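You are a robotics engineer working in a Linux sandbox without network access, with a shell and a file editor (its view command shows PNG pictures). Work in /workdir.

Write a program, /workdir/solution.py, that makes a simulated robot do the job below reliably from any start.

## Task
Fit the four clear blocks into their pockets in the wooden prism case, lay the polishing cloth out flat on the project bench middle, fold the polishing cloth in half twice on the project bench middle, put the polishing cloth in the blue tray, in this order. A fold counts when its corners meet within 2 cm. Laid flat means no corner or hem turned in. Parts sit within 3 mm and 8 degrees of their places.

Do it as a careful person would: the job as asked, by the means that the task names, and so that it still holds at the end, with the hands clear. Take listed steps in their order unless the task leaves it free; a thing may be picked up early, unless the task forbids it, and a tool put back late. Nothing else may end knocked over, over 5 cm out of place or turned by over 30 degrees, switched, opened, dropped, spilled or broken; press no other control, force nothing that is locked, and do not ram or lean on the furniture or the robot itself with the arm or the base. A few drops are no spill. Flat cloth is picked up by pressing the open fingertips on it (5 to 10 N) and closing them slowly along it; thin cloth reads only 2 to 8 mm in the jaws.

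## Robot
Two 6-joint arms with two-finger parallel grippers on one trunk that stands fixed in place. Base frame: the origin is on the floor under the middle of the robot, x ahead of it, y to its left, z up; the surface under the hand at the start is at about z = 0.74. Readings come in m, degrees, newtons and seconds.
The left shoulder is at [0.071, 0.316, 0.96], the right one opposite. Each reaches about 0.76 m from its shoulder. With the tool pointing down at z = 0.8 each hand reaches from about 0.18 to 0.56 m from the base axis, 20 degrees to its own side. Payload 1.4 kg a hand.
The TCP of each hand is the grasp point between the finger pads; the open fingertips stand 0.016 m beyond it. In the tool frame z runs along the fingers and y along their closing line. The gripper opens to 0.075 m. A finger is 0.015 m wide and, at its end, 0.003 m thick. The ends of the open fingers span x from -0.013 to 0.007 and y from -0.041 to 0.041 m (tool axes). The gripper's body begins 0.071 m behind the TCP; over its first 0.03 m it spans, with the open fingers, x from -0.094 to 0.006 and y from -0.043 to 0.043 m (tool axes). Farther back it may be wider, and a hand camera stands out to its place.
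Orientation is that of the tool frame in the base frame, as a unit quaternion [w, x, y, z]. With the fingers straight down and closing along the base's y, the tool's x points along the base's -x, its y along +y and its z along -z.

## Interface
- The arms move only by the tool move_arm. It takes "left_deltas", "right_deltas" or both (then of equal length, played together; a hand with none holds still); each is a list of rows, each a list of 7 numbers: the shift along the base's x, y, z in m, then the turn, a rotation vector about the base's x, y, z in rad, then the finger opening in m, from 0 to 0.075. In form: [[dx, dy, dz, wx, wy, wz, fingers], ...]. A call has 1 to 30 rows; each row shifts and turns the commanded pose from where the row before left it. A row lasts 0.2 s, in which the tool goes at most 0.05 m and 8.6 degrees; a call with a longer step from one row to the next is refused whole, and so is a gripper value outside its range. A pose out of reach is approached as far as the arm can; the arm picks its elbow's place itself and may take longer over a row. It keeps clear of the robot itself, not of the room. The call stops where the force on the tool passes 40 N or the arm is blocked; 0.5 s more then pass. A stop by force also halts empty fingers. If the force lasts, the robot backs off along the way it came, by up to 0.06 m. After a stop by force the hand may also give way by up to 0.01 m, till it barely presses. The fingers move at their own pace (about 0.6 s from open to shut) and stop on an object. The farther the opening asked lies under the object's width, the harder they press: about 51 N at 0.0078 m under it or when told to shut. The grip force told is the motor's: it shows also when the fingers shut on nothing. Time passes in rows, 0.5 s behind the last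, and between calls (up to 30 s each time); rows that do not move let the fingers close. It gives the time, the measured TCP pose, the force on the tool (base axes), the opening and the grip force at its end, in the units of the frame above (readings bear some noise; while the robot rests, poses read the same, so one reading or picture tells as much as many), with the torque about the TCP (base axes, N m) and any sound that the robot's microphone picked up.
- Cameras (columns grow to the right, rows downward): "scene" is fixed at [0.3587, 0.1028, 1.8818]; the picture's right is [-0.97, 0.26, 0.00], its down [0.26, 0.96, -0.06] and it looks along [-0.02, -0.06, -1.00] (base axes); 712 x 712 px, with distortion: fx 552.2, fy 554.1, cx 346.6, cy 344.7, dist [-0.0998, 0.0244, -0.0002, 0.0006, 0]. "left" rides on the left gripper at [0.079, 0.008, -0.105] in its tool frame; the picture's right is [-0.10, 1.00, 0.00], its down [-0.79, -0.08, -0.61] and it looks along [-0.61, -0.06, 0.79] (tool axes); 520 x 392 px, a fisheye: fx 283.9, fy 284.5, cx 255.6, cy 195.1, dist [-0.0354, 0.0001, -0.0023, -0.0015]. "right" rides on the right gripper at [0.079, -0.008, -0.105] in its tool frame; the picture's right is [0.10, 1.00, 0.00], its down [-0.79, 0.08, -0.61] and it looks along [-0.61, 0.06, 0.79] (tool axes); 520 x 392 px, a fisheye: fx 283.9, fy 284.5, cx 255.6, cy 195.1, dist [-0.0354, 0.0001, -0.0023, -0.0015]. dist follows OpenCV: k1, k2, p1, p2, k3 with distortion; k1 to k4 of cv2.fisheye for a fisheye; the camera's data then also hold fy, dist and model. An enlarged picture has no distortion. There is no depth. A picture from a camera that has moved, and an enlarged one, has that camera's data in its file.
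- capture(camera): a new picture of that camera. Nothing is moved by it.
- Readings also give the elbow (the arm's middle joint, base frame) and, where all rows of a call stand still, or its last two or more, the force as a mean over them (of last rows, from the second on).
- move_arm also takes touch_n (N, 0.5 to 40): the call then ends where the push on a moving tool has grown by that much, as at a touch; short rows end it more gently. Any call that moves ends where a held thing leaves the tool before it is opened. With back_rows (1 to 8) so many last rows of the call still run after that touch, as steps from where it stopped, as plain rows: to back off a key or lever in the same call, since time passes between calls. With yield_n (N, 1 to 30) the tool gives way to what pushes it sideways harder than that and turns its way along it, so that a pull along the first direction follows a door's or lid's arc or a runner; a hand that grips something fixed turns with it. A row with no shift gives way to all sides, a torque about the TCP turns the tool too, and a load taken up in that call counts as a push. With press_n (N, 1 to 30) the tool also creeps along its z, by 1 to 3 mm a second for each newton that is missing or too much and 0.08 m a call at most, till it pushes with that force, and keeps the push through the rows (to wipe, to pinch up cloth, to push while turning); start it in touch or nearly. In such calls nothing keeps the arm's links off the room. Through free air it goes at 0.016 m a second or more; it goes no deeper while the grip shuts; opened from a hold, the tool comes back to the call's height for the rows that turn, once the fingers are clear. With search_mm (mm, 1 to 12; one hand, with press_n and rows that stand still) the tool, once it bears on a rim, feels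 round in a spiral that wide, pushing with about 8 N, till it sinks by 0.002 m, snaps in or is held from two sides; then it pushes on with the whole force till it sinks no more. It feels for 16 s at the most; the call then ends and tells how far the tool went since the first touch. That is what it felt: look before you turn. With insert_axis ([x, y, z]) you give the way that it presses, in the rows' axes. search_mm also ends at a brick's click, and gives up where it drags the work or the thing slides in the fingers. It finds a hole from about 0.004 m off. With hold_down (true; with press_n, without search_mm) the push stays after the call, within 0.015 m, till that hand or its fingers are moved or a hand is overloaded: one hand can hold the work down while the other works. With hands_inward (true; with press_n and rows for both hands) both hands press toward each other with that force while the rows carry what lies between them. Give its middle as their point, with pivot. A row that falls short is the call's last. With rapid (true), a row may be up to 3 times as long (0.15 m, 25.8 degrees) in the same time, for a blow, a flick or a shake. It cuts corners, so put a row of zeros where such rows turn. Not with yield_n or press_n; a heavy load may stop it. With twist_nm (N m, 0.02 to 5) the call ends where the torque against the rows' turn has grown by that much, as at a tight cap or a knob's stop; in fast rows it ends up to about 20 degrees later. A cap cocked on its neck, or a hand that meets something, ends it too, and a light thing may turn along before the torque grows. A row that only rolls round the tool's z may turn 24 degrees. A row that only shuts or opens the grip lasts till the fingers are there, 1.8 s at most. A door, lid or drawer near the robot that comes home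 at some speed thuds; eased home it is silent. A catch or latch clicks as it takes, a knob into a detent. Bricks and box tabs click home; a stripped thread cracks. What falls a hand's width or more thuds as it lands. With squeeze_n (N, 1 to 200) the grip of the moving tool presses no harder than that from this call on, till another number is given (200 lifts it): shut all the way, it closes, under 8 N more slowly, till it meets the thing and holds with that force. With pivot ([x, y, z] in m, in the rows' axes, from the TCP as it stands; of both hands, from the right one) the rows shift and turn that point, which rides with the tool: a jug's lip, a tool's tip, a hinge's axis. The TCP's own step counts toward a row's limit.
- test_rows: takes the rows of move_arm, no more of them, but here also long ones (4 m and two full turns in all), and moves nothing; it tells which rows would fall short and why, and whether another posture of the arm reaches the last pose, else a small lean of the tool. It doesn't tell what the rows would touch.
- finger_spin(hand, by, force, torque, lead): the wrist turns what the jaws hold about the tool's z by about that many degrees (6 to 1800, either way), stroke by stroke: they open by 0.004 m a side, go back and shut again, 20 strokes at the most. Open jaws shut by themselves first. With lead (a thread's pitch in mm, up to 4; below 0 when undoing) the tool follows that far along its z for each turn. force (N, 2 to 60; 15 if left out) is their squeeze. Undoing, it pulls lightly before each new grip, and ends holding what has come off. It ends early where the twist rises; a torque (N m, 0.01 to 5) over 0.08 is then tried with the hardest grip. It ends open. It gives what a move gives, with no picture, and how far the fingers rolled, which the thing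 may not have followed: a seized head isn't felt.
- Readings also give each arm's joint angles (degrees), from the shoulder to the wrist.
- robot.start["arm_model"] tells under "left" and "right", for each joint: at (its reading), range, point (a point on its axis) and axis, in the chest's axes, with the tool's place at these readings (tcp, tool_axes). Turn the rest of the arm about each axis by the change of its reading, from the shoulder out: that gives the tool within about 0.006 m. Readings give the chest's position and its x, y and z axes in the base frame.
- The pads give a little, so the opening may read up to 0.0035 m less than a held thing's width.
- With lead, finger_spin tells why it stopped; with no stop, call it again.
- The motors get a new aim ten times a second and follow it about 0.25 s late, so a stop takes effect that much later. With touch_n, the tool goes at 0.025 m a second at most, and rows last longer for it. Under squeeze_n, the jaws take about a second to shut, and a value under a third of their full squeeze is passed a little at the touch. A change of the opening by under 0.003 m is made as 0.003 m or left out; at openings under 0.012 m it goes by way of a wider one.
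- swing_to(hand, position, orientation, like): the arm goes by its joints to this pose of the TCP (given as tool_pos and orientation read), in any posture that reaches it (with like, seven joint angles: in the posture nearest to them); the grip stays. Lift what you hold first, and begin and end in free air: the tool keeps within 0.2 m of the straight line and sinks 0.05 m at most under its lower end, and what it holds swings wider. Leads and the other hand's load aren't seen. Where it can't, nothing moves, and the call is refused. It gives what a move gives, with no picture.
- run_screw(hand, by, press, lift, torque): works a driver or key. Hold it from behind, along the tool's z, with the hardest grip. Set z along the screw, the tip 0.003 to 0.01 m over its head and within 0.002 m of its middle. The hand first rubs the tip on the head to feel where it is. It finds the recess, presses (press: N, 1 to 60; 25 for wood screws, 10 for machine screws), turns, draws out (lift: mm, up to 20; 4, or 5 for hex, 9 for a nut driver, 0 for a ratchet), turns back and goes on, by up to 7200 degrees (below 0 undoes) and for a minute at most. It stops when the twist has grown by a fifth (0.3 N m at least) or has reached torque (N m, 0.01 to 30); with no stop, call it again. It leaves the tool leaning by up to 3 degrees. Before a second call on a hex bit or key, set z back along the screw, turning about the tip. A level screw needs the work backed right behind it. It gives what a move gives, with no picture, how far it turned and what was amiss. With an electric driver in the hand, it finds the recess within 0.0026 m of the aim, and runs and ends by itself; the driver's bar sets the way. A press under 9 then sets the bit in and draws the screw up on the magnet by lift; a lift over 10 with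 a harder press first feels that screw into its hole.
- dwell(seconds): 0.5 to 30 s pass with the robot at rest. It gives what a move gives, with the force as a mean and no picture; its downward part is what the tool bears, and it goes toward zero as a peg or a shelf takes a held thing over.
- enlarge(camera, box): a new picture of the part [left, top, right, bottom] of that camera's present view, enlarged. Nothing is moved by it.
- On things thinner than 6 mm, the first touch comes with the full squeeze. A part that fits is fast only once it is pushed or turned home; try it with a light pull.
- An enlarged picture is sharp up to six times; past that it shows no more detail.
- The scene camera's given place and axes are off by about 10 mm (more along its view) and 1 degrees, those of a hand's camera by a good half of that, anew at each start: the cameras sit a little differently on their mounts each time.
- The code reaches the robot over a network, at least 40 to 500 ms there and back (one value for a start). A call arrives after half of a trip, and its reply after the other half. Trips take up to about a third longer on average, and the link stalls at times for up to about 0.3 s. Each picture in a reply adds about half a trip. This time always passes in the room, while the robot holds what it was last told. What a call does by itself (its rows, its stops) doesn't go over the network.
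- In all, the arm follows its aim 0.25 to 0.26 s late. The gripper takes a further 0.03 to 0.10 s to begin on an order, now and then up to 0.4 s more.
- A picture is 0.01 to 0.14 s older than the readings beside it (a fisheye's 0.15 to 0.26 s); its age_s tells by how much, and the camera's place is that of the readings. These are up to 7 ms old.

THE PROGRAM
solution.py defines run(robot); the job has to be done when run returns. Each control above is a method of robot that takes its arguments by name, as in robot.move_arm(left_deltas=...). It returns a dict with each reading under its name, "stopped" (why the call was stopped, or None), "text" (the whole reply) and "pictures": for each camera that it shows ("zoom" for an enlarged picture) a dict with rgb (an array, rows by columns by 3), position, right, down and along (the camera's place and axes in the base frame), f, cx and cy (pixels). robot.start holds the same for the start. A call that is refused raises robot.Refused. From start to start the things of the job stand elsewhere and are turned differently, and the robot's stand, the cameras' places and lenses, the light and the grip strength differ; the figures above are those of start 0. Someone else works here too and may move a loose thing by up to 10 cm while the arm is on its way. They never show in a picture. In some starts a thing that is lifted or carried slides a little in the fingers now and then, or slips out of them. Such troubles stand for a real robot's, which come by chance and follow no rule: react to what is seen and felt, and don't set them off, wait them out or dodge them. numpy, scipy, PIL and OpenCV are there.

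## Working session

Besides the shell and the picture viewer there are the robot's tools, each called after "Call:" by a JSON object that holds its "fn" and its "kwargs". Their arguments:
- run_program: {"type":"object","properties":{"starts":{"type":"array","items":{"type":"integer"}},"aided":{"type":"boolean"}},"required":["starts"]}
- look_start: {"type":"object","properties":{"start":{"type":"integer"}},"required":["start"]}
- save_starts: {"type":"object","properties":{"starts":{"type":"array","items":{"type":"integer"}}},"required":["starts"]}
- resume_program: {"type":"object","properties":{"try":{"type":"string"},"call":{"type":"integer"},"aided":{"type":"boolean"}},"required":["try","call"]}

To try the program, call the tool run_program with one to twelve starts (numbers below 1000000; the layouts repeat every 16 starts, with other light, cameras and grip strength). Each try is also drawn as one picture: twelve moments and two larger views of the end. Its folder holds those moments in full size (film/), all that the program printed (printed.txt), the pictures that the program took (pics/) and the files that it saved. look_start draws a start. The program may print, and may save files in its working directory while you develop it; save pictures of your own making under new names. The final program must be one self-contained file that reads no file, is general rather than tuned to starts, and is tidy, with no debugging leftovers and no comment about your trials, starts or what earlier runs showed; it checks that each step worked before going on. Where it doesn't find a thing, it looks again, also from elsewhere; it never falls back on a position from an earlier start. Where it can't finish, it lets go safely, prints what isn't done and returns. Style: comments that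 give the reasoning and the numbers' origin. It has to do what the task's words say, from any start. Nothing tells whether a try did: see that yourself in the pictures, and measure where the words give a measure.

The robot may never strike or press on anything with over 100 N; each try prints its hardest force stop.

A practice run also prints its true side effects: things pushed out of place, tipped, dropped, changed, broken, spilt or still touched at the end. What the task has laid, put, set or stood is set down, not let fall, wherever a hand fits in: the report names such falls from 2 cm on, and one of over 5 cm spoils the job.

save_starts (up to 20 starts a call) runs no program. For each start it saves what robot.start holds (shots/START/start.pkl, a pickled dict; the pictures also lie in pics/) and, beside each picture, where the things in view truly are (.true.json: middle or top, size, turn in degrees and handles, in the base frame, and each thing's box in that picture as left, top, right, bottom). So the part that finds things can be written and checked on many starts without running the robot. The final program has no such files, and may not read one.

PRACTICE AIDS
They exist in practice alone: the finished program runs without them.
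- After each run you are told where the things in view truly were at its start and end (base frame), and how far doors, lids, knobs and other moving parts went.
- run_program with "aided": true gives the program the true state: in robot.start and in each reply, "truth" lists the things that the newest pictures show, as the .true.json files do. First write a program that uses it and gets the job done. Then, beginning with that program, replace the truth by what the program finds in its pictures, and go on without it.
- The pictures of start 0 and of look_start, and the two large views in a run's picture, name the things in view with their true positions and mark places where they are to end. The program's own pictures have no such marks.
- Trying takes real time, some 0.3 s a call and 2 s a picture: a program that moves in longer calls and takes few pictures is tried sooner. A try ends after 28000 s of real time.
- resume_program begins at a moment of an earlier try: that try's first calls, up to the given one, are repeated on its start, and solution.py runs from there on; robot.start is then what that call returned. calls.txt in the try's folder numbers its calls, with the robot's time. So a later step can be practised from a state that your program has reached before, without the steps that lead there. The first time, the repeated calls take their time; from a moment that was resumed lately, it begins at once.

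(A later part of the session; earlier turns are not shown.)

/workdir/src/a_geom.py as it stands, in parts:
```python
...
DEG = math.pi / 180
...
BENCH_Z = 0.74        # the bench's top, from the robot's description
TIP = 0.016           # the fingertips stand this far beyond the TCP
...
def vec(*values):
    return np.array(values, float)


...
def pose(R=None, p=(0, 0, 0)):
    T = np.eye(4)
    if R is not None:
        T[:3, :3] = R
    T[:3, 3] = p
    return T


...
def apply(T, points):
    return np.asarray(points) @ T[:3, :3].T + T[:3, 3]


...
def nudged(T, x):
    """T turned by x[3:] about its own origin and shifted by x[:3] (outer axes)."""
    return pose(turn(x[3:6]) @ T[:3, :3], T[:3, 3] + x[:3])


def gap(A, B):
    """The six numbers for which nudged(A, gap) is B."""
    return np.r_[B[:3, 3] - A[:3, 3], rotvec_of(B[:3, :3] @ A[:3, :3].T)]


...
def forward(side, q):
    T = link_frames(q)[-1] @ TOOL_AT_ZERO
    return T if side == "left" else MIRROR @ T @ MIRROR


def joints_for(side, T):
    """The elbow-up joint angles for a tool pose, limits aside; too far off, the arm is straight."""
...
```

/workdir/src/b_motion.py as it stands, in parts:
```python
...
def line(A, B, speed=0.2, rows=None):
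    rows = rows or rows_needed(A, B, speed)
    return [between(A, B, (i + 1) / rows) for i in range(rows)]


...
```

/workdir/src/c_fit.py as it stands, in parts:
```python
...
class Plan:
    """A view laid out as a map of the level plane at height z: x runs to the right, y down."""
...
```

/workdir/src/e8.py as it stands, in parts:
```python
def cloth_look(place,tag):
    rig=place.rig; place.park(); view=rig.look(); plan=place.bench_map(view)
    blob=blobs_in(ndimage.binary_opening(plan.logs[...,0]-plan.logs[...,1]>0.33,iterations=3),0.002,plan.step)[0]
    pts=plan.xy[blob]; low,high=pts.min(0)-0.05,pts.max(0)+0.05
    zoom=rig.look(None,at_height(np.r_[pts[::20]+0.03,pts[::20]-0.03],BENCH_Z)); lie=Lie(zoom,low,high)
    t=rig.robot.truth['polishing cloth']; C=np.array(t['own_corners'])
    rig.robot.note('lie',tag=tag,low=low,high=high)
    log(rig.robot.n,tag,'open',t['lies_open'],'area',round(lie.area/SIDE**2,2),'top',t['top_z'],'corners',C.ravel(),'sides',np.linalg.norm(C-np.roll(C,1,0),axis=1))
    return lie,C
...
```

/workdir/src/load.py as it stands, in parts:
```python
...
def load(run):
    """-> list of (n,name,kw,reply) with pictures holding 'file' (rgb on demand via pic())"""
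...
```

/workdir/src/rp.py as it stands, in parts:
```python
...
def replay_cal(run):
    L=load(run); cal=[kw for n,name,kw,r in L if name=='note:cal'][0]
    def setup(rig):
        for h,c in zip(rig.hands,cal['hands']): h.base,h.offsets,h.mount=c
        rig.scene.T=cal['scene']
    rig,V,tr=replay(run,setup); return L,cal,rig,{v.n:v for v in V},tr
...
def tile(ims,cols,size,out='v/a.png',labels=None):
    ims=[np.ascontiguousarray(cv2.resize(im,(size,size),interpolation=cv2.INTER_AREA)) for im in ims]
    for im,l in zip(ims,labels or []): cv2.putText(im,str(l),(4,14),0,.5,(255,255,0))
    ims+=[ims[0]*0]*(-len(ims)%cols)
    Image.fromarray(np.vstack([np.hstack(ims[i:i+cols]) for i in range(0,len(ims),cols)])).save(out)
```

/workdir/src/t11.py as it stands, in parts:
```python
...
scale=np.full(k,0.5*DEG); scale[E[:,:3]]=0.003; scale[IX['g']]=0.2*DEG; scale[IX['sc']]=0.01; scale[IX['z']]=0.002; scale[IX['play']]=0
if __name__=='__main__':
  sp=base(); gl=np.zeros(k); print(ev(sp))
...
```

```bash
cd /workdir; cut -c1-200 runs/011_start2/log.txt; echo; cut -c1-200 runs/011_start1/log.txt | head -40; tail -n 3 runs/011_start{0,3,7,9}/log.txt | cut -c1-250
cat > src/cm.py <<'E'
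# cloth montage: python3 cm.py run starts... -> rows of the 'lie' views as maps (x up, y left) with true corners
from rp import *
def lie_image(v,low,high,C=None,G=None,size=0.56,step=0.0012):
    c=(low+high)/2; plan=Plan(v,c-size/2,c+size/2,step,BENCH_Z+0.002); im=np.ascontiguousarray((plan.rgb*plan.seen[...,None]).astype(np.uint8).transpose(1,0,2)[::-1,::-1])
    def px(p): u=(np.asarray(p[:2])-plan.low)/step; return (int(im.shape[1]-1-u[1]),int(im.shape[0]-1-u[0]))
    for i,p in enumerate(C if C is not None else []): cv2.circle(im,px(p),7,(0,255,0),1); cv2.putText(im,str(i),(px(p)[0]+8,px(p)[1]),0,.45,(0,120,0))
    for T in G or []:
        p=apply(T,vec(.003,0,TIP)); cv2.line(im,px(p+T[:3,1]*.015),px(p-T[:3,1]*.015),(0,0,255),2)
    return im
def lies_of(run):
    L,cal,rig,V,tr=replay_cal(run); out=[]
    for n,name,kw,r in L:
        if name=='note:lie': v=V[n]; out.append([v,kw['low'],kw['high'],np.array(v.truth['polishing cloth']['own_corners']) if 'polishing cloth' in v.truth else None,[],kw['tag']+f' #{n}'])
        if name=='note:pair' and out: out[-1][4]=out[-1][4]+list(kw['G'])
    return out
if __name__=='__main__':
    run=sys.argv[1]; ims=[]; labels=[]; rows=[]
    skip=int(os.environ.get('SKIP',0)); size=int(os.environ.get('SIZE',380))
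    for s in sys.argv[2:]: rows.append([(lie_image(*o[:5]),f's{s} {o[5]}') for o in lies_of(f'/workdir/runs/{run}_start{s}')][skip:])
    cols=min(int(os.environ.get('COLS',5)),max(map(len,rows)))
    for r in rows:
        r=r+[(np.zeros((9,9,3),np.uint8),'')]*(-len(r)%cols if not os.environ.get('PACK') else 0); ims+=[a for a,b in r]; labels+=[b for a,b in r]
    tile(ims,cols,size,'/workdir/v/a.png',labels)
E
cd src; SIZE=330 python3 cm.py 011 0 1 2 3 7 9
```

```text
start 2 0.04 pos
find case [0.5312 0.6782 0.7346] -105.28425138213011 0.6873315363881402
find tray [ 0.42   -0.1397  0.7378] -0.18465139245662784 0.9065934065934066
find board [0.3052 0.5427 0.7298] 97.16187748232997 0.9036144578313253
10 r0 open 0.17 area 0.16 top 0.815 corners [0.385 0.33  0.741 0.427 0.251 0.741 0.385 0.068 0.741 0.361 0.266 0.776] sides [0.0768 0.0895 0.1878 0.2025]
 pair 0.2741477703721116 (array([0.411, 0.06 ]), array([0.185 , 0.9827]), np.float64(1.5935196876365372)) (array([0.42 , 0.334]), array([-0.2762, -0.9611]), np.float64(2.025311769576292))
   14 right pressed [ 1.9  2.3  5.4  0.4 -0.7 -0.1] F [-0.08 -0.21 10.17] open 0.04
   15 right shut [ 6.2  7.7  5.9  1.4 -2.   0. ] F [-0.48 -0.92  8.71] open 0.0029
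   16 right up [-1.3 -0.5 16.1 -0.7 -0.1 -0. ] F [ 0.5  1.1 -1. ] open 0.0029
   19 left pressed [ 0.2 -0.6 -0.5 -0.3 -0.2  0.2] F [-2.46  0.75 14.01] open 0.04
   20 left shut [ 3.9 -4.7 -0.8 -1.6 -1.  -0.1] F [-2.01  0.04 13.32] open 0.0018
   21 left up [ 0.3 -3.1 19.8 -1.  -0.2  0. ] F [ 1.1  0.4 -1.1] open 0.0018
   stretch 0.254 D 0.252 lag [-0.2  1.7] F [-0.5  0.2 -0.8] [ 0.2  1.3 -0.9] 0.0018 0.0025
   stretch 0.274 D 0.274 lag [-0.  -0.1] F [-0.4 -0.3 -2.3] [0.2 2.1 0.4] 0.0018 0.0025
   stretch 0.294 D 0.293 lag [0.2 0.8] F [ 0.2 -0.2 -1.4] [0.2 0.7 0.2] 0.0018 0.0025
   stretch 0.314 D 0.313 lag [-0.2  0.8] F [-1.3 -0.8 -2.1] [0.6 1.4 0.9] 0.0018 0.0025
   stretch 0.334 D 0.332 lag [0.4 1.7] F [-1.3 -1.8 -2.1] [0.2 1.7 1.2] 0.0018 0.0025
   stretch 0.354 D 0.347 lag [3.3 3.5] F [-1.  -2.3 -1.2] [1.  2.  0.8] 0.0018 0.0029
   stretch 0.374 D 0.361 lag [6.3 6.5] F [-0.8 -0.7 -1.3] [1.1 2.9 1.8] 0.0018 0.0029
   stretch 0.394 D 0.371 lag [ 9.9 11.4] F [-1.3 -2.7 -1.8] [1.2 3.5 0. ] 0.0018 0.0029
40 r1 open 0.51 area 0.57 top 0.775 corners [0.208 0.45  0.741 0.456 0.249 0.746 0.207 0.057 0.741 0.398 0.206 0.741] sides [0.3093 0.3193 0.3145 0.2422]
 pair 4.097201851834211 (array([0.202, 0.057]), array([0.9662, 0.2577]), np.float64(2.3364926062795366)) (array([0.46 , 0.253]), array([-0.9959, -0.0899]), np.float64(1.7210207392194388))
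   43 right pressed [-2.2  2.3  3.9  0.4  0.2  0.2] F [ 1.  -1.9  5.6] open 0.0396
   44 right shut [-2.5  5.5  3.9  1.4  0.5  0.1] F [-0.28 -0.98  5.31] open 0.0029
   45 right up [-1.6 -0.3  7.8 -0.   0.5 -0. ] F [-0.2  1.3 -0.6] open 0.0029
   48 left pressed [-3.1  0.9 -2.3 -0.1  0.3 -0.1] F [-1.97  1.01 11.06] open 0.0396
   49 left shut [-1.7 -2.8 -2.2 -0.9  0.1 -0.2] F [-2.38 -0.14 12.29] open 0.0018
   50 left up [-6.5 -2.3 18.9 -0.7  1.5 -0.3] F [-1.   0.1 -1.9] open 0.0018
   stretch 0.28 D 0.268 lag [6.8 4.5] F [-0.7 -2.4 -1. ] [1.1 3.6 0.8] 0.0018 0.0029
   stretch 0.3 D 0.272 lag [13.8 12.3] F [-1.7 -3.6 -1.2] [0.6 4.9 1. ] 0.0018 0.0029
  STOP out of reach  about the tool's z of: [100.0, -110.0]
right joints allow a turn about the tool's z of: [10.0, -110.0]
chest position: [0.0, 0.0, 0.96]
chest axes: [[1.0, 0.0, 0.0], [0.0, 1.0, 0.0], [0.0, 0.0, 1.0]]
64 r2 open 0.73 area 0.83 top 0.766 corners [0.501 0.387 0.741 0.263 0.389 0.747 0.238 0.079 0.742 0.454 0.039 0.742] sides [0.3512 0.2381 0.311  0.2197]
 pair 4.104338343862647 (array([0.459, 0.045]), array([-0.589 ,  0.8081]), np.float64(1.6543998795010695)) (array([0.503, 0.39 ]), array([-0.7649, -0.6441]), np.float64(1.570796326794893))
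   68 right pressed [ 2.3  3.7  4.7  1.4 -1.  -0.7] F [-1.84 -1.74  9.33] open 0.0396
   69 right shut [ 6.9  8.7  5.   2.2 -2.1 -0.6] F [-0.99 -0.71  8.8 ] open 0.0025
   70 right up [-5.8 -4.4 12.7 -0.8  0.8 -0.6] F [ 1.6  1.  -1.1] open 0.0022
   73 left pressed [-2.   1.1 -2.2 -0.1  0.4 -0.1] F [-1.6   0.66  9.44] open 0.0396
   74 left shut [-1.3 -2.  -1.6 -1.2  0.1 -0.5] F [-1.71 -0.29  9.5 ] open 0.0104
   75 left up [-1.2 -3.3 16.9 -1.   0.4 -0. ] F [-0.5 -0.8 -0.4] open 0.0018
   stretch 0.28 D 0.289 lag [-1.3 -6.4] F [-0.3  0.1 -1.4] [0.6 2.6 0.7] 0.0018 0.0022
   stretch 0.3 D 0.308 lag [-0.8 -6.2] F [-0.7 -0.8 -0.8] [0.  1.9 0.6] 0.0018 0.0022
   stretch 0.32 D 0.315 lag [5.4 0.3] F [-0.3 -2.6 -0.4] [0.2 1.4 0.6] 0.0018 0.0022
   stretch 0.34 D 0.319 lag [12.5  7.2] F [-1.2 -3.  -1.7] [0.2 3.5 0.8] 0.0018 0.0025
  STOP out of reach n about the tool's z of: [100.0, -110.0]
right joints allow a turn about the tool's z of: [0.0, -100.0]
chest position: [0.0, 0.0, 0.96]
chest axes: [[1.0, 0.0, 0.0], [0.0, 1.0, 0.0], [0.0, 0.0, 1.0]]
91 end open 0.82 area 0.93 top 0.76 corners [0.275 0.393 0.742 0.501 0.402 0.755 0.523 0.062 0.741 0.258 0.055 0.742] sides [0.3384 0.2266 0.341  0.2651]
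end 91 None 667.7171783447266

start 1 0.03 press
find case [0.4486 0.5616 0.741 ] -87.94982162980445 0.8147138964577657
find tray [ 0.3203 -0.1127  0.7415] 79.66839953699416 0.6961538461538461
find board [0.263  0.5419 0.7354] 87.45844394264284 0.8588957055214724
10 r0 open 0.17 area 0.16 top 0.817 corners [0.335 0.28  0.741 0.378 0.201 0.741 0.335 0.019 0.741 0.312 0.217 0.777] sides [0.0761 0.0899 0.187  0.2026]
 pair 0.2769566753122228 (array([0.37, 0.01]), array([-0.4949,  0.869 ]), np.float64(1.1495246778225034)) (array([0.347, 0.286]), array([ 0.3201, -0.9474]), np.float64(1.8277028536383317))
   12 right down [ 0.6  2.6 -3.7  0.3 -0.4 -0.2] F [0.6 0.1 1.2] open 0.0302
   13 right shut [ 1.9  4.5 -6.   0.7 -0.7 -0.2] F [-0.62 -0.98  6.88] open 0.0017
   14 right up [-1.1  1.5 15.  -0.2  0.1 -0. ] F [-1.1  0.  -1.1] open 0.0017
   15 right reset [-1.1  1.6 14.6 -0.1  0.1 -0.1] F [-0.9  0.   0.4] open 0.0017
   17 left down [-0.6 -0.7 -0.1 -0.1 -0.1  0. ] F [-1.8  1.6  8.4] open 0.0303
   18 left shut [ 1.  -1.5  0.1 -0.3 -0.4  0.2] F [-0.98  0.46  8.53] open 0.0025
   19 left up [-1.2 -0.8 31.9 -0.1 -0.1  0.3] F [ 0.7 -0.4 -0.9] open 0.0023
   20 left reset [-1.3 -1.  31.6 -0.2 -0.1  0.3] F [-0.2 -0.7 -0.8] open 0.0023
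   stretch 0.257 D 0.256 lag [ 1.  -0.4] F [-1.7 -0.4 -1.7] [1.7 2.2 1.6] 0.0023 0.0017
   stretch 0.277 D 0.277 lag [ 0.4 -0.3] F [-1.  -0.5  0.1] [0.8 1.9 1.5] 0.0023 0.0017
   stretch 0.297 D 0.297 lag [ 0.6 -0.4] F [-0.3 -0.9 -0.5] [0.2 1.8 1.2] 0.0023 0.0017
   stretch 0.317 D 0.316 lag [ 1.5 -0.9] F [-0.8 -1.9 -0.9] [1.7 3.6 1.9] 0.0023 0.0018
   stretch 0.337 D 0.334 lag [2.4 0.5] F [-0.9 -1.3 -2.5] [1.3 1.4 0.1] 0.0023 0.0018
   stretch 0.357 D 0.349 lag [4.9 3. ] F [-1.6 -1.1 -1.1] [0.5 1.1 0.5] 0.0023 0.0018
   stretch 0.377 D 0.361 lag [8.1 7.3] F [-2.1 -2.8 -0.8] [1.4 3.6 0.4] 0.0023 0.0018
   stretch 0.397 D 0.371 lag [12.9 12. ] F [-0.4 -2.5 -0.8] [1.1 3.7 1.3] 0.0023 0.0018
39 r1 open 0.48 area 0.54 top 0.781 corners [0.232 0.36  0.741 0.464 0.209 0.747 0.233 0.021 0.745 0.394 0.183 0.741] sides [0.2399 0.2769 0.2978 0.2284]
 pair 4.085639360109706 (array([0.456, 0.209]), array([-0.9948, -0.1018]), np.float64(1.7748143063874462)) (array([0.215, 0.362]), array([ 0.9013, -0.4332]), np.float64(2.245537269018448))
   42 right down [-1.2 -0.8 -3.9 -0.1  0.3  0.2] F [ 0.9 -0.9  0.4] open 0.0298
   43 right shut [13.4 18.8 -3.6  4.8 -3.3  0.2] F [-1.5  -2.23  4.37] open 0.0032
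   44 right up [11.4 16.3 23.1  4.  -2.8  0.3] F [ 0.5 -0.1 -0.8] open 0.0016
   45 right reset [11.2 15.9 22.6  3.9 -2.7  0.3] F [0.4 0.3 1.1] open 0.0016
   47 left down [-1.1 -3.5  0.2 -0.2  0.  -0.6] F [-0.5  0.9 15.6] open 0.0303
   48 left shut [-3.3 -5.   1.4 -0.9  0.4 -0.3] F [0.11 0.73 8.73] open 0.0022
   49 left up [ 0.7 -3.4 34.2 -0.3 -0.8 -0.2] F [ 0.5  0.  -1. ] open 0.0022
   50 left reset [ 0.8 -3.4 34.  -0.2 -0.9 -0.2] F [-0.5  0.2 -0.4] open 0.0022
   stretch 0.265 D 0.259 lag [3.  3.6] F [ 0.6 -1.1  0.7] [1.6 3.8 1.4] 0.002 0.0016
   stretch 0.285 D 0.263 lag [ 9.5 11.7] F [ 1.3 -1.6  0.7] [1.4 3.8 0.7] 0.002 0.0016
63 r2 open 0.53 area 0.6 top 0.776 corners [0.28  0.334 0.741 0.254 0.03  0.743 0.5   0.058 0.741 0.36  0.337 0.742] sides [0.0801 0.3051 0.2476 0.3122]
 pair 4.092707766664935 (array([0.494, 0.061]), array([-0.8081,  0.589 ]), np.float64(1.654399879501069)) (array([0.355, 0.337]), array([-0.1602, -0.9871]), np.float64(1.7390030986519827))
   66 right down [-2.1 -1.3 -5.9 -0.2  0.1 -0.1] F [-1.4 -0.7  1.3] open 0.0296
   67 right shut [11.7  9.8 -6.8  2.2 -3.1 -0.3] F [-1.   -1.06  5.  ] open 0.0
   68 right up [-0.1 -1.1  1.5 -0.4 -0.5 -0.2] F [0.5 1.1 0.2] open 0.0
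   69 right reset [-0.4 -1.6  1.2 -0.5 -0.4 -0.2] F [ 0.1 -0.5  1. ] open 0.0
==> runs/011_start0/log.txt <==
   stretch 0.54 D 0.542 lag [ 1.  -2.9] F [-0.7 -0.9 -1.1] [-0.4  1.9  0.8] 0.0 0.0
111 end open 0.63 area 0.71 top 0.768 corners [ 0.551 -0.022  0.741  0.302 -0.044  0.747  0.231  0.211  0.74   0.47   0.145  0.745] sides [0.1857 0.25   0.2648 0.248 ]
end 111 None 648.8384830951691

==> runs/011_start3/log.txt <==
no pair
82 end open 0.19 area 0.2 top 0.791 corners [0.303 0.407 0.741 0.274 0.441 0.749 0.458 0.414 0.765 0.352 0.328 0.741] sides [0.093  0.0454 0.1867 0.1386]
end 82 None 343.34360098838806

==> runs/011_start7/log.txt <==
   stretch 0.248 D 0.228 lag [ 8.1 11.4] F [-0.2 -2.   0.8] [ 0.   2.1 -0.2] 0.0026 0.0017
89 end open 0.67 area 0.76 top 0.777 corners [ 0.468  0.292  0.751  0.545 -0.004  0.741  0.315  0.     0.772  0.314  0.237  0.746] sides [0.1636 0.306  0.2321 0.2384]
end 89 None 728.7040598392487

==> runs/011_start9/log.txt <==
no pair
48 end open 0.29 area 0.35 top 0.781 corners [0.267 0.501 0.777 0.526 0.497 0.741 0.398 0.387 0.741 0.461 0.429 0.761] sides [0.2075 0.2615 0.1688 0.0783]
end 48 None 240.2446813583374
```

View /workdir/v/a.png

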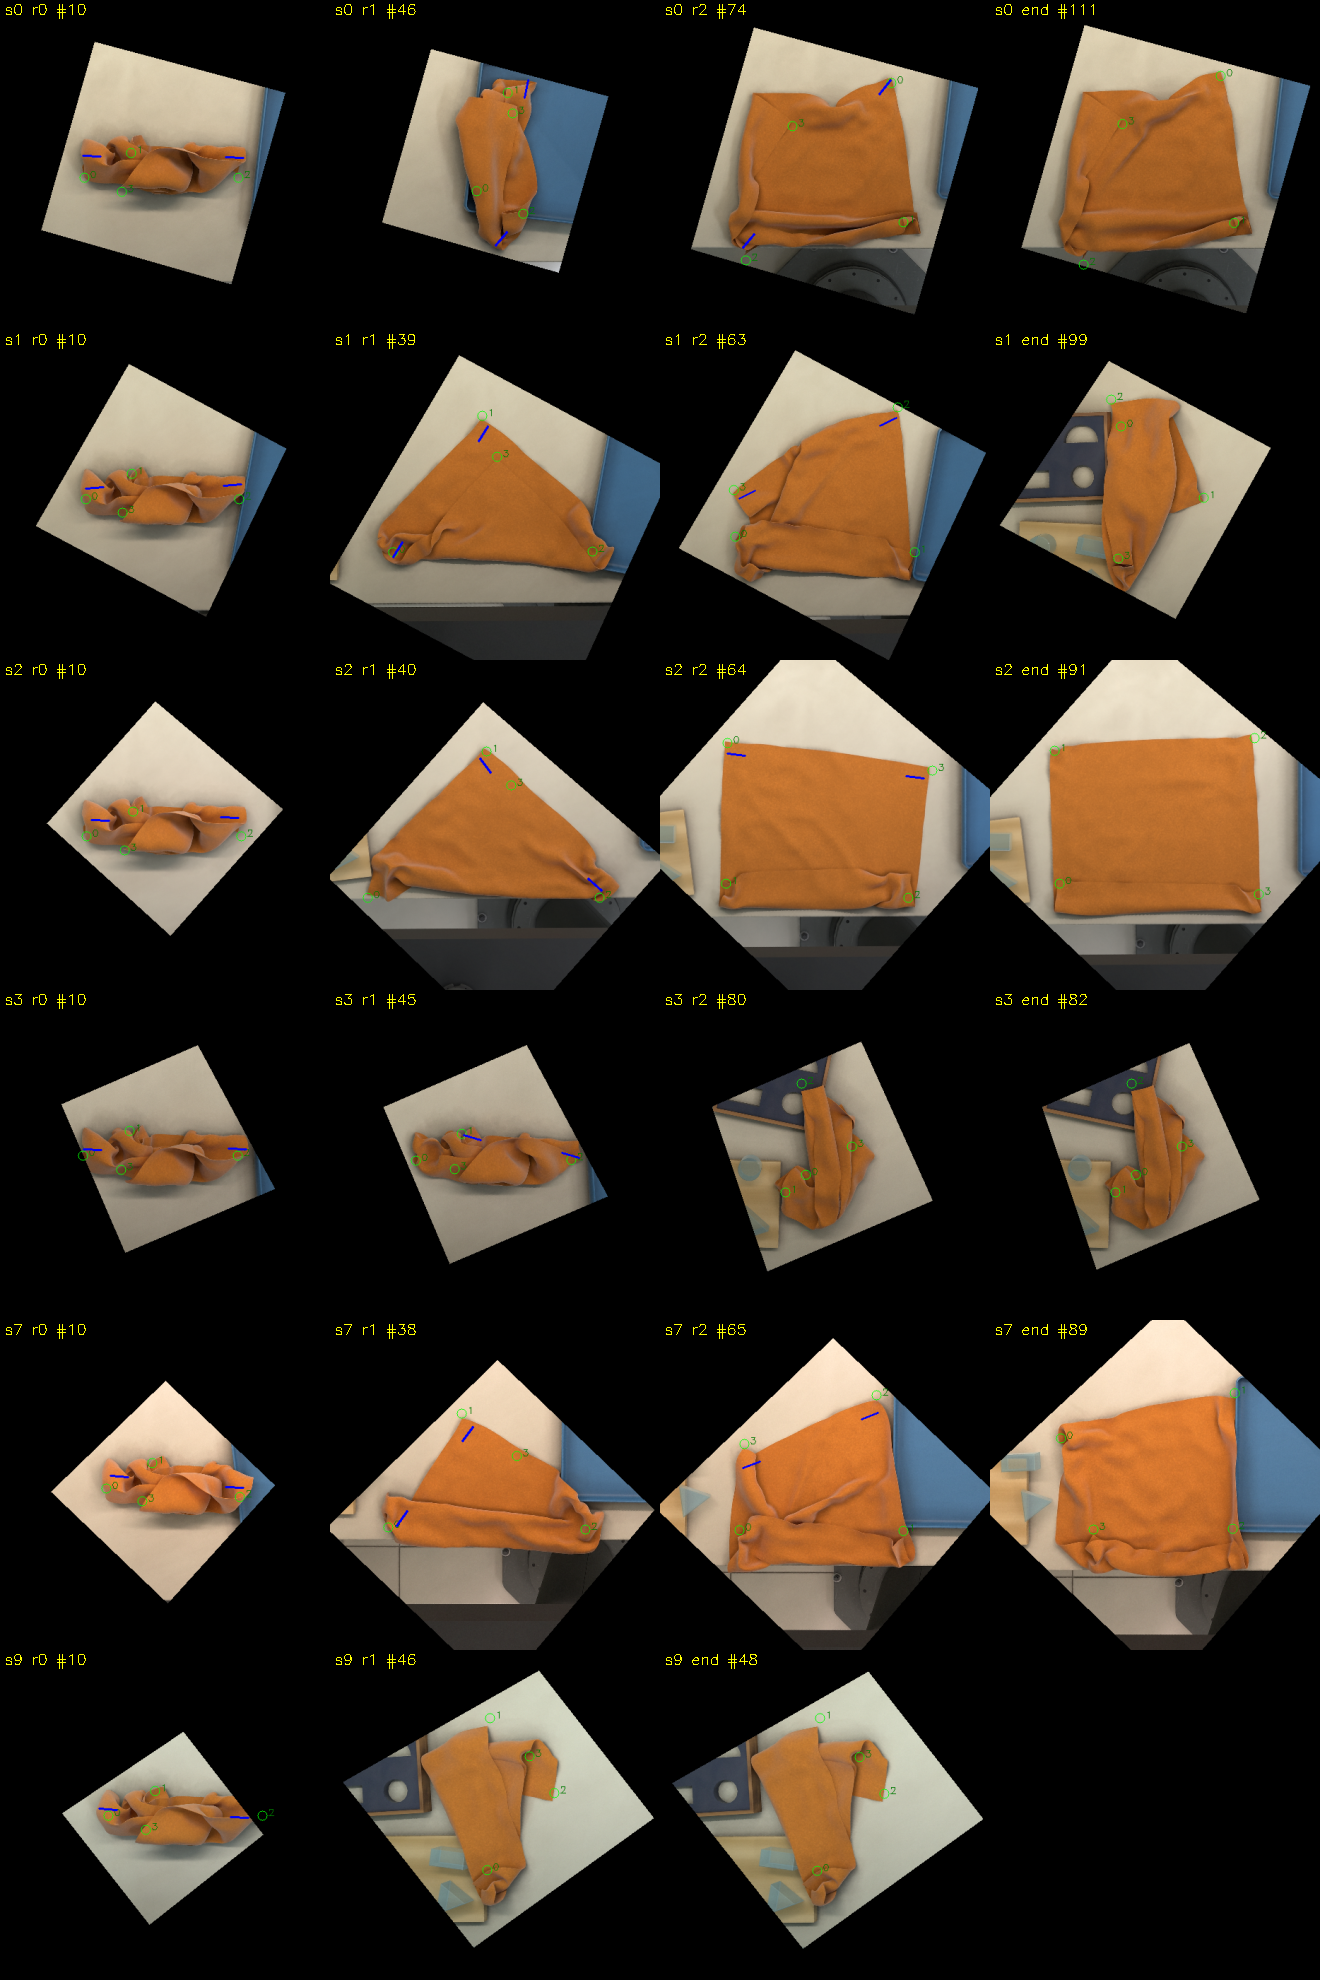

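```bash
cd /workdir
cat > src/t32.py <<'E'
from rp import *
def jac(side,q):
    T=forward(side,q); return np.array([gap(T,forward(side,q+1e-5*e))/1e-5 for e in np.eye(6)]).T
rows=[]
for s in (0,2,9):
    L=load(f'/workdir/runs/011_start{s}'); st=L[0][3]
    def rd(r,side):
        w,x,y,z=r[side+'_orientation']; return pose(Rotation.from_quat([x,y,z,w]).as_matrix(),r[side+'_tool_pos'])
    cmd={h:rd(st,h) for h in('left','right')}; ok=True
    for n,name,kw,r in L[1:]:
        if name=='move_arm':
            if r['stopped'] or 'out of reach' in r['text']: break
            for h in cmd:
                for row in kw.get(h+'_deltas',[]): cmd[h]=nudged(cmd[h],np.array(row[:6]))
                if h+'_deltas' in kw:
                    q=joints_for(h,rd(r,h)); dq=q-joints_for(h,cmd[h]); F=np.r_[r.get(h+'_mean force',r[h+'_force']),r[h+'_wrist_torque']]
                    tau=jac(h,q).T@F; rows.append(np.r_[dq,tau,F[2]])
                    if F[2]>4: print(s,n,h[0],'dq',(dq/DEG).round(2),'tau',tau.round(2),'K',(tau/dq).round(0),'F',F[:3])
A=np.array(rows); free=A[:,12]<3
print('free rms dq',A[free,:6].std(0)/DEG,'tau',A[free,6:12].std(0))
for j in range(6): print(j,np.polyfit(A[free,j],A[free,6+j],1),np.polyfit(A[~free,j],A[~free,6+j],1))
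E
cd src; python3 t32.py
```

```text
0 12 r dq [-0.12 -2.85 -0.83  2.66 -0.22  0.04] tau [-0.45 -3.95 -1.72  0.38  0.11 -0.07] K [ 220.   80.  119.    8.  -30. -112.] F [-0.3 -1.3  9.6]
0 13 r dq [-0.13 -2.86 -0.81  2.65 -0.22  0.03] tau [-0.03 -3.93 -1.71  0.36 -0.09  0.  ] K [ 13.  79. 122.   8.  23.   3.] F [-0.84 -0.47  9.51]
0 14 r dq [-0.13 -2.77 -0.96  2.09 -0.41  0.  ] tau [-0.01 -4.01 -1.69  0.43 -0.05 -0.03] K [   4.   83.  100.   12.    7. -791.] F [-1.03 -0.58  9.81]
0 17 l dq [-0.02 -2.77 -0.78  2.3   0.03  0.06] tau [ 0.04 -3.04 -1.    0.66 -0.03 -0.05] K [-89.  63.  73.  16. -55. -44.] F [-1.7  0.5  8.7]
0 18 l dq [-0.02 -2.77 -0.78  2.3   0.03  0.06] tau [-0.18 -3.31 -1.06  0.68  0.05 -0.04] K [441.  68.  78.  17.  99. -35.] F [-1.92  1.05  9.36]
0 19 l dq [-0.06 -2.63 -1.04  2.    0.26 -0.12] tau [-0.13 -3.29 -1.1   0.62  0.09 -0.05] K [120.  72.  61.  18.  19.  22.] F [-1.83  0.9   9.16]
0 48 r dq [-0.15 -3.11 -0.96  3.09  0.25  0.28] tau [-0.11 -4.32 -1.76  0.57  0.17  0.1 ] K [ 42.  79. 106.  11.  38.  21.] F [-1.4 -0.5 10.1]
0 49 r dq [-0.17 -3.18 -0.83  2.94  0.19  0.27] tau [-0.05 -4.4  -1.92  0.44  0.1   0.08] K [ 18.  79. 132.   9.  28.  17.] F [-0.94 -0.28 10.04]
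0 50 r dq [-0.13 -3.09 -1.07  1.7   0.34  0.08] tau [ 0.01 -4.27 -1.97  0.23  0.14  0.07] K [ -3.  79. 106.   8.  23.  45.] F [-0.76 -0.08  9.34]
0 54 l dq [ 0.29 -2.78 -0.46  1.96 -1.39  0.17] tau [ 0.31 -2.73 -0.97  0.38 -0.25 -0.08] K [ 63.  56. 120.  11.  10. -29.] F [-1.5  1.5  6.4]
0 55 l dq [ 0.3  -2.8  -0.43  1.94 -1.39  0.18] tau [ 0.5  -2.39 -0.72  0.45 -0.28 -0.07] K [ 97.  49.  98.  13.  12. -22.] F [-2.03  1.57  5.82]
0 56 l dq [ 0.26 -2.53 -0.54  0.76 -1.57  0.29] tau [ 0.11 -2.17 -0.74  0.34 -0.33 -0.03] K [25. 49. 79. 26. 12. -6.] F [-1.04  1.38  5.16]
0 77 r dq [-0.15 -2.66 -0.59  0.25  0.02 -0.04] tau [-0.16 -3.19 -1.39  0.09  0.   -0.  ] K [ 63.  69. 135.  21.   1.   0.] F [-1.3 -1.2  6.7]
0 78 r dq [-0.15 -2.66 -0.59  0.25  0.02 -0.04] tau [ 0.04 -2.75 -1.1   0.2  -0.07  0.02] K [ -17.   59.  107.   46. -216.  -22.] F [-1.69 -1.02  6.  ]
0 79 r dq [-0.12 -2.18 -1.44 -0.11 -0.06 -0.06] tau [-0.08 -2.43 -0.97  0.16 -0.01 -0.01] K [ 39.  64.  39. -87.  11.   6.] F [-1.46 -1.15  5.24]
0 82 l dq [-0.37 -3.6  -1.    4.35 -1.58 -0.19] tau [-0.89 -4.05 -1.19  1.3  -0.19 -0.25] K [140.  64.  69.  17.   7.  75.] F [-2.2  5.3 23.6]
0 83 l dq [-0.37 -3.6  -1.    4.35 -1.58 -0.19] tau [-0.74 -4.15 -1.38  1.23 -0.35 -0.2 ] K [115.  66.  79.  16.  13.  59.] F [-2.02  4.32 23.77]
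0 84 l dq [-0.42 -3.26 -1.35  3.35 -2.84 -0.18] tau [-0.56 -3.84 -1.51  1.03 -0.49 -0.14] K [76. 68. 64. 18. 10. 45.] F [-1.14  3.18 21.51]
2 13 r dq [-0.21 -2.75 -1.63  2.74 -0.02 -0.24] tau [ 0.22 -5.49 -2.83 -0.11  0.1  -0.  ] K [ -60.  114.  100.   -2. -323.    0.] F [-0.1  0.6 11. ]
2 14 r dq [-0.14 -2.84 -1.39  2.52 -0.09 -0.29] tau [-0.09 -4.92 -2.41  0.07  0.12 -0.01] K [ 39.  99.  99.   2. -77.   3.] F [-0.08 -0.21 10.17]
2 15 r dq [-0.01 -2.8  -1.37  0.85  0.21 -0.3 ] tau [-0.18 -4.2  -1.97  0.11  0.1  -0.02] K [808.  86.  82.   8.  26.   3.] F [-0.48 -0.92  8.71]
2 18 l dq [-0.2  -3.42 -0.69  2.97  0.05 -0.11] tau [-0.23 -4.16 -1.62  0.54 -0.19  0.02] K [  67.   70.  134.   10. -200.   -8.] F [-2.1  0.7 14.1]
2 19 l dq [-0.2  -3.42 -0.69  2.97  0.05 -0.11] tau [-0.2  -4.08 -1.47  0.6  -0.17 -0.04] K [  57.   68.  122.   12. -180.   19.] F [-2.46  0.75 14.01]
2 20 l dq [-0.14 -3.31 -0.79  2.18 -1.22 -0.03] tau [-0.01 -3.95 -1.54  0.49 -0.11  0.03] K [  4.  68. 112.  13.   5. -58.] F [-2.01  0.04 13.32]
9 13 r dq [-0.18 -2.47 -1.42  2.94 -0.27 -0.35] tau [-0.39 -4.19 -2.08  0.04 -0.02 -0.02] K [121.  97.  84.   1.   4.   4.] F [ 0.5 -0.7  9. ]
9 14 r dq [-0.21 -2.57 -1.2   2.73 -0.34 -0.37] tau [-0.11 -4.   -1.83  0.2  -0.12 -0.01] K [30. 89. 87.  4. 21.  1.] F [-0.42 -0.96  8.87]
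free rms dq [0.3215 0.6334 0.5679 0.5753 0.4824 0.3912] tau [0.264  0.2749 0.4589 0.3554 0.1118 0.0549]
0 [22.4944  0.0418] [74.0673  0.0172]
1 [-4.0464  0.0624] [55.472  -0.9197]
2 [25.8722 -0.0187] [58.3869 -0.5607]
3 [-1.8803 -0.0213] [11.0204  0.0078]
4 [ 5.036  -0.0404] [10.576   0.0146]
5 [ 4.2417 -0.0013] [ 7.3474 -0.0249]
```

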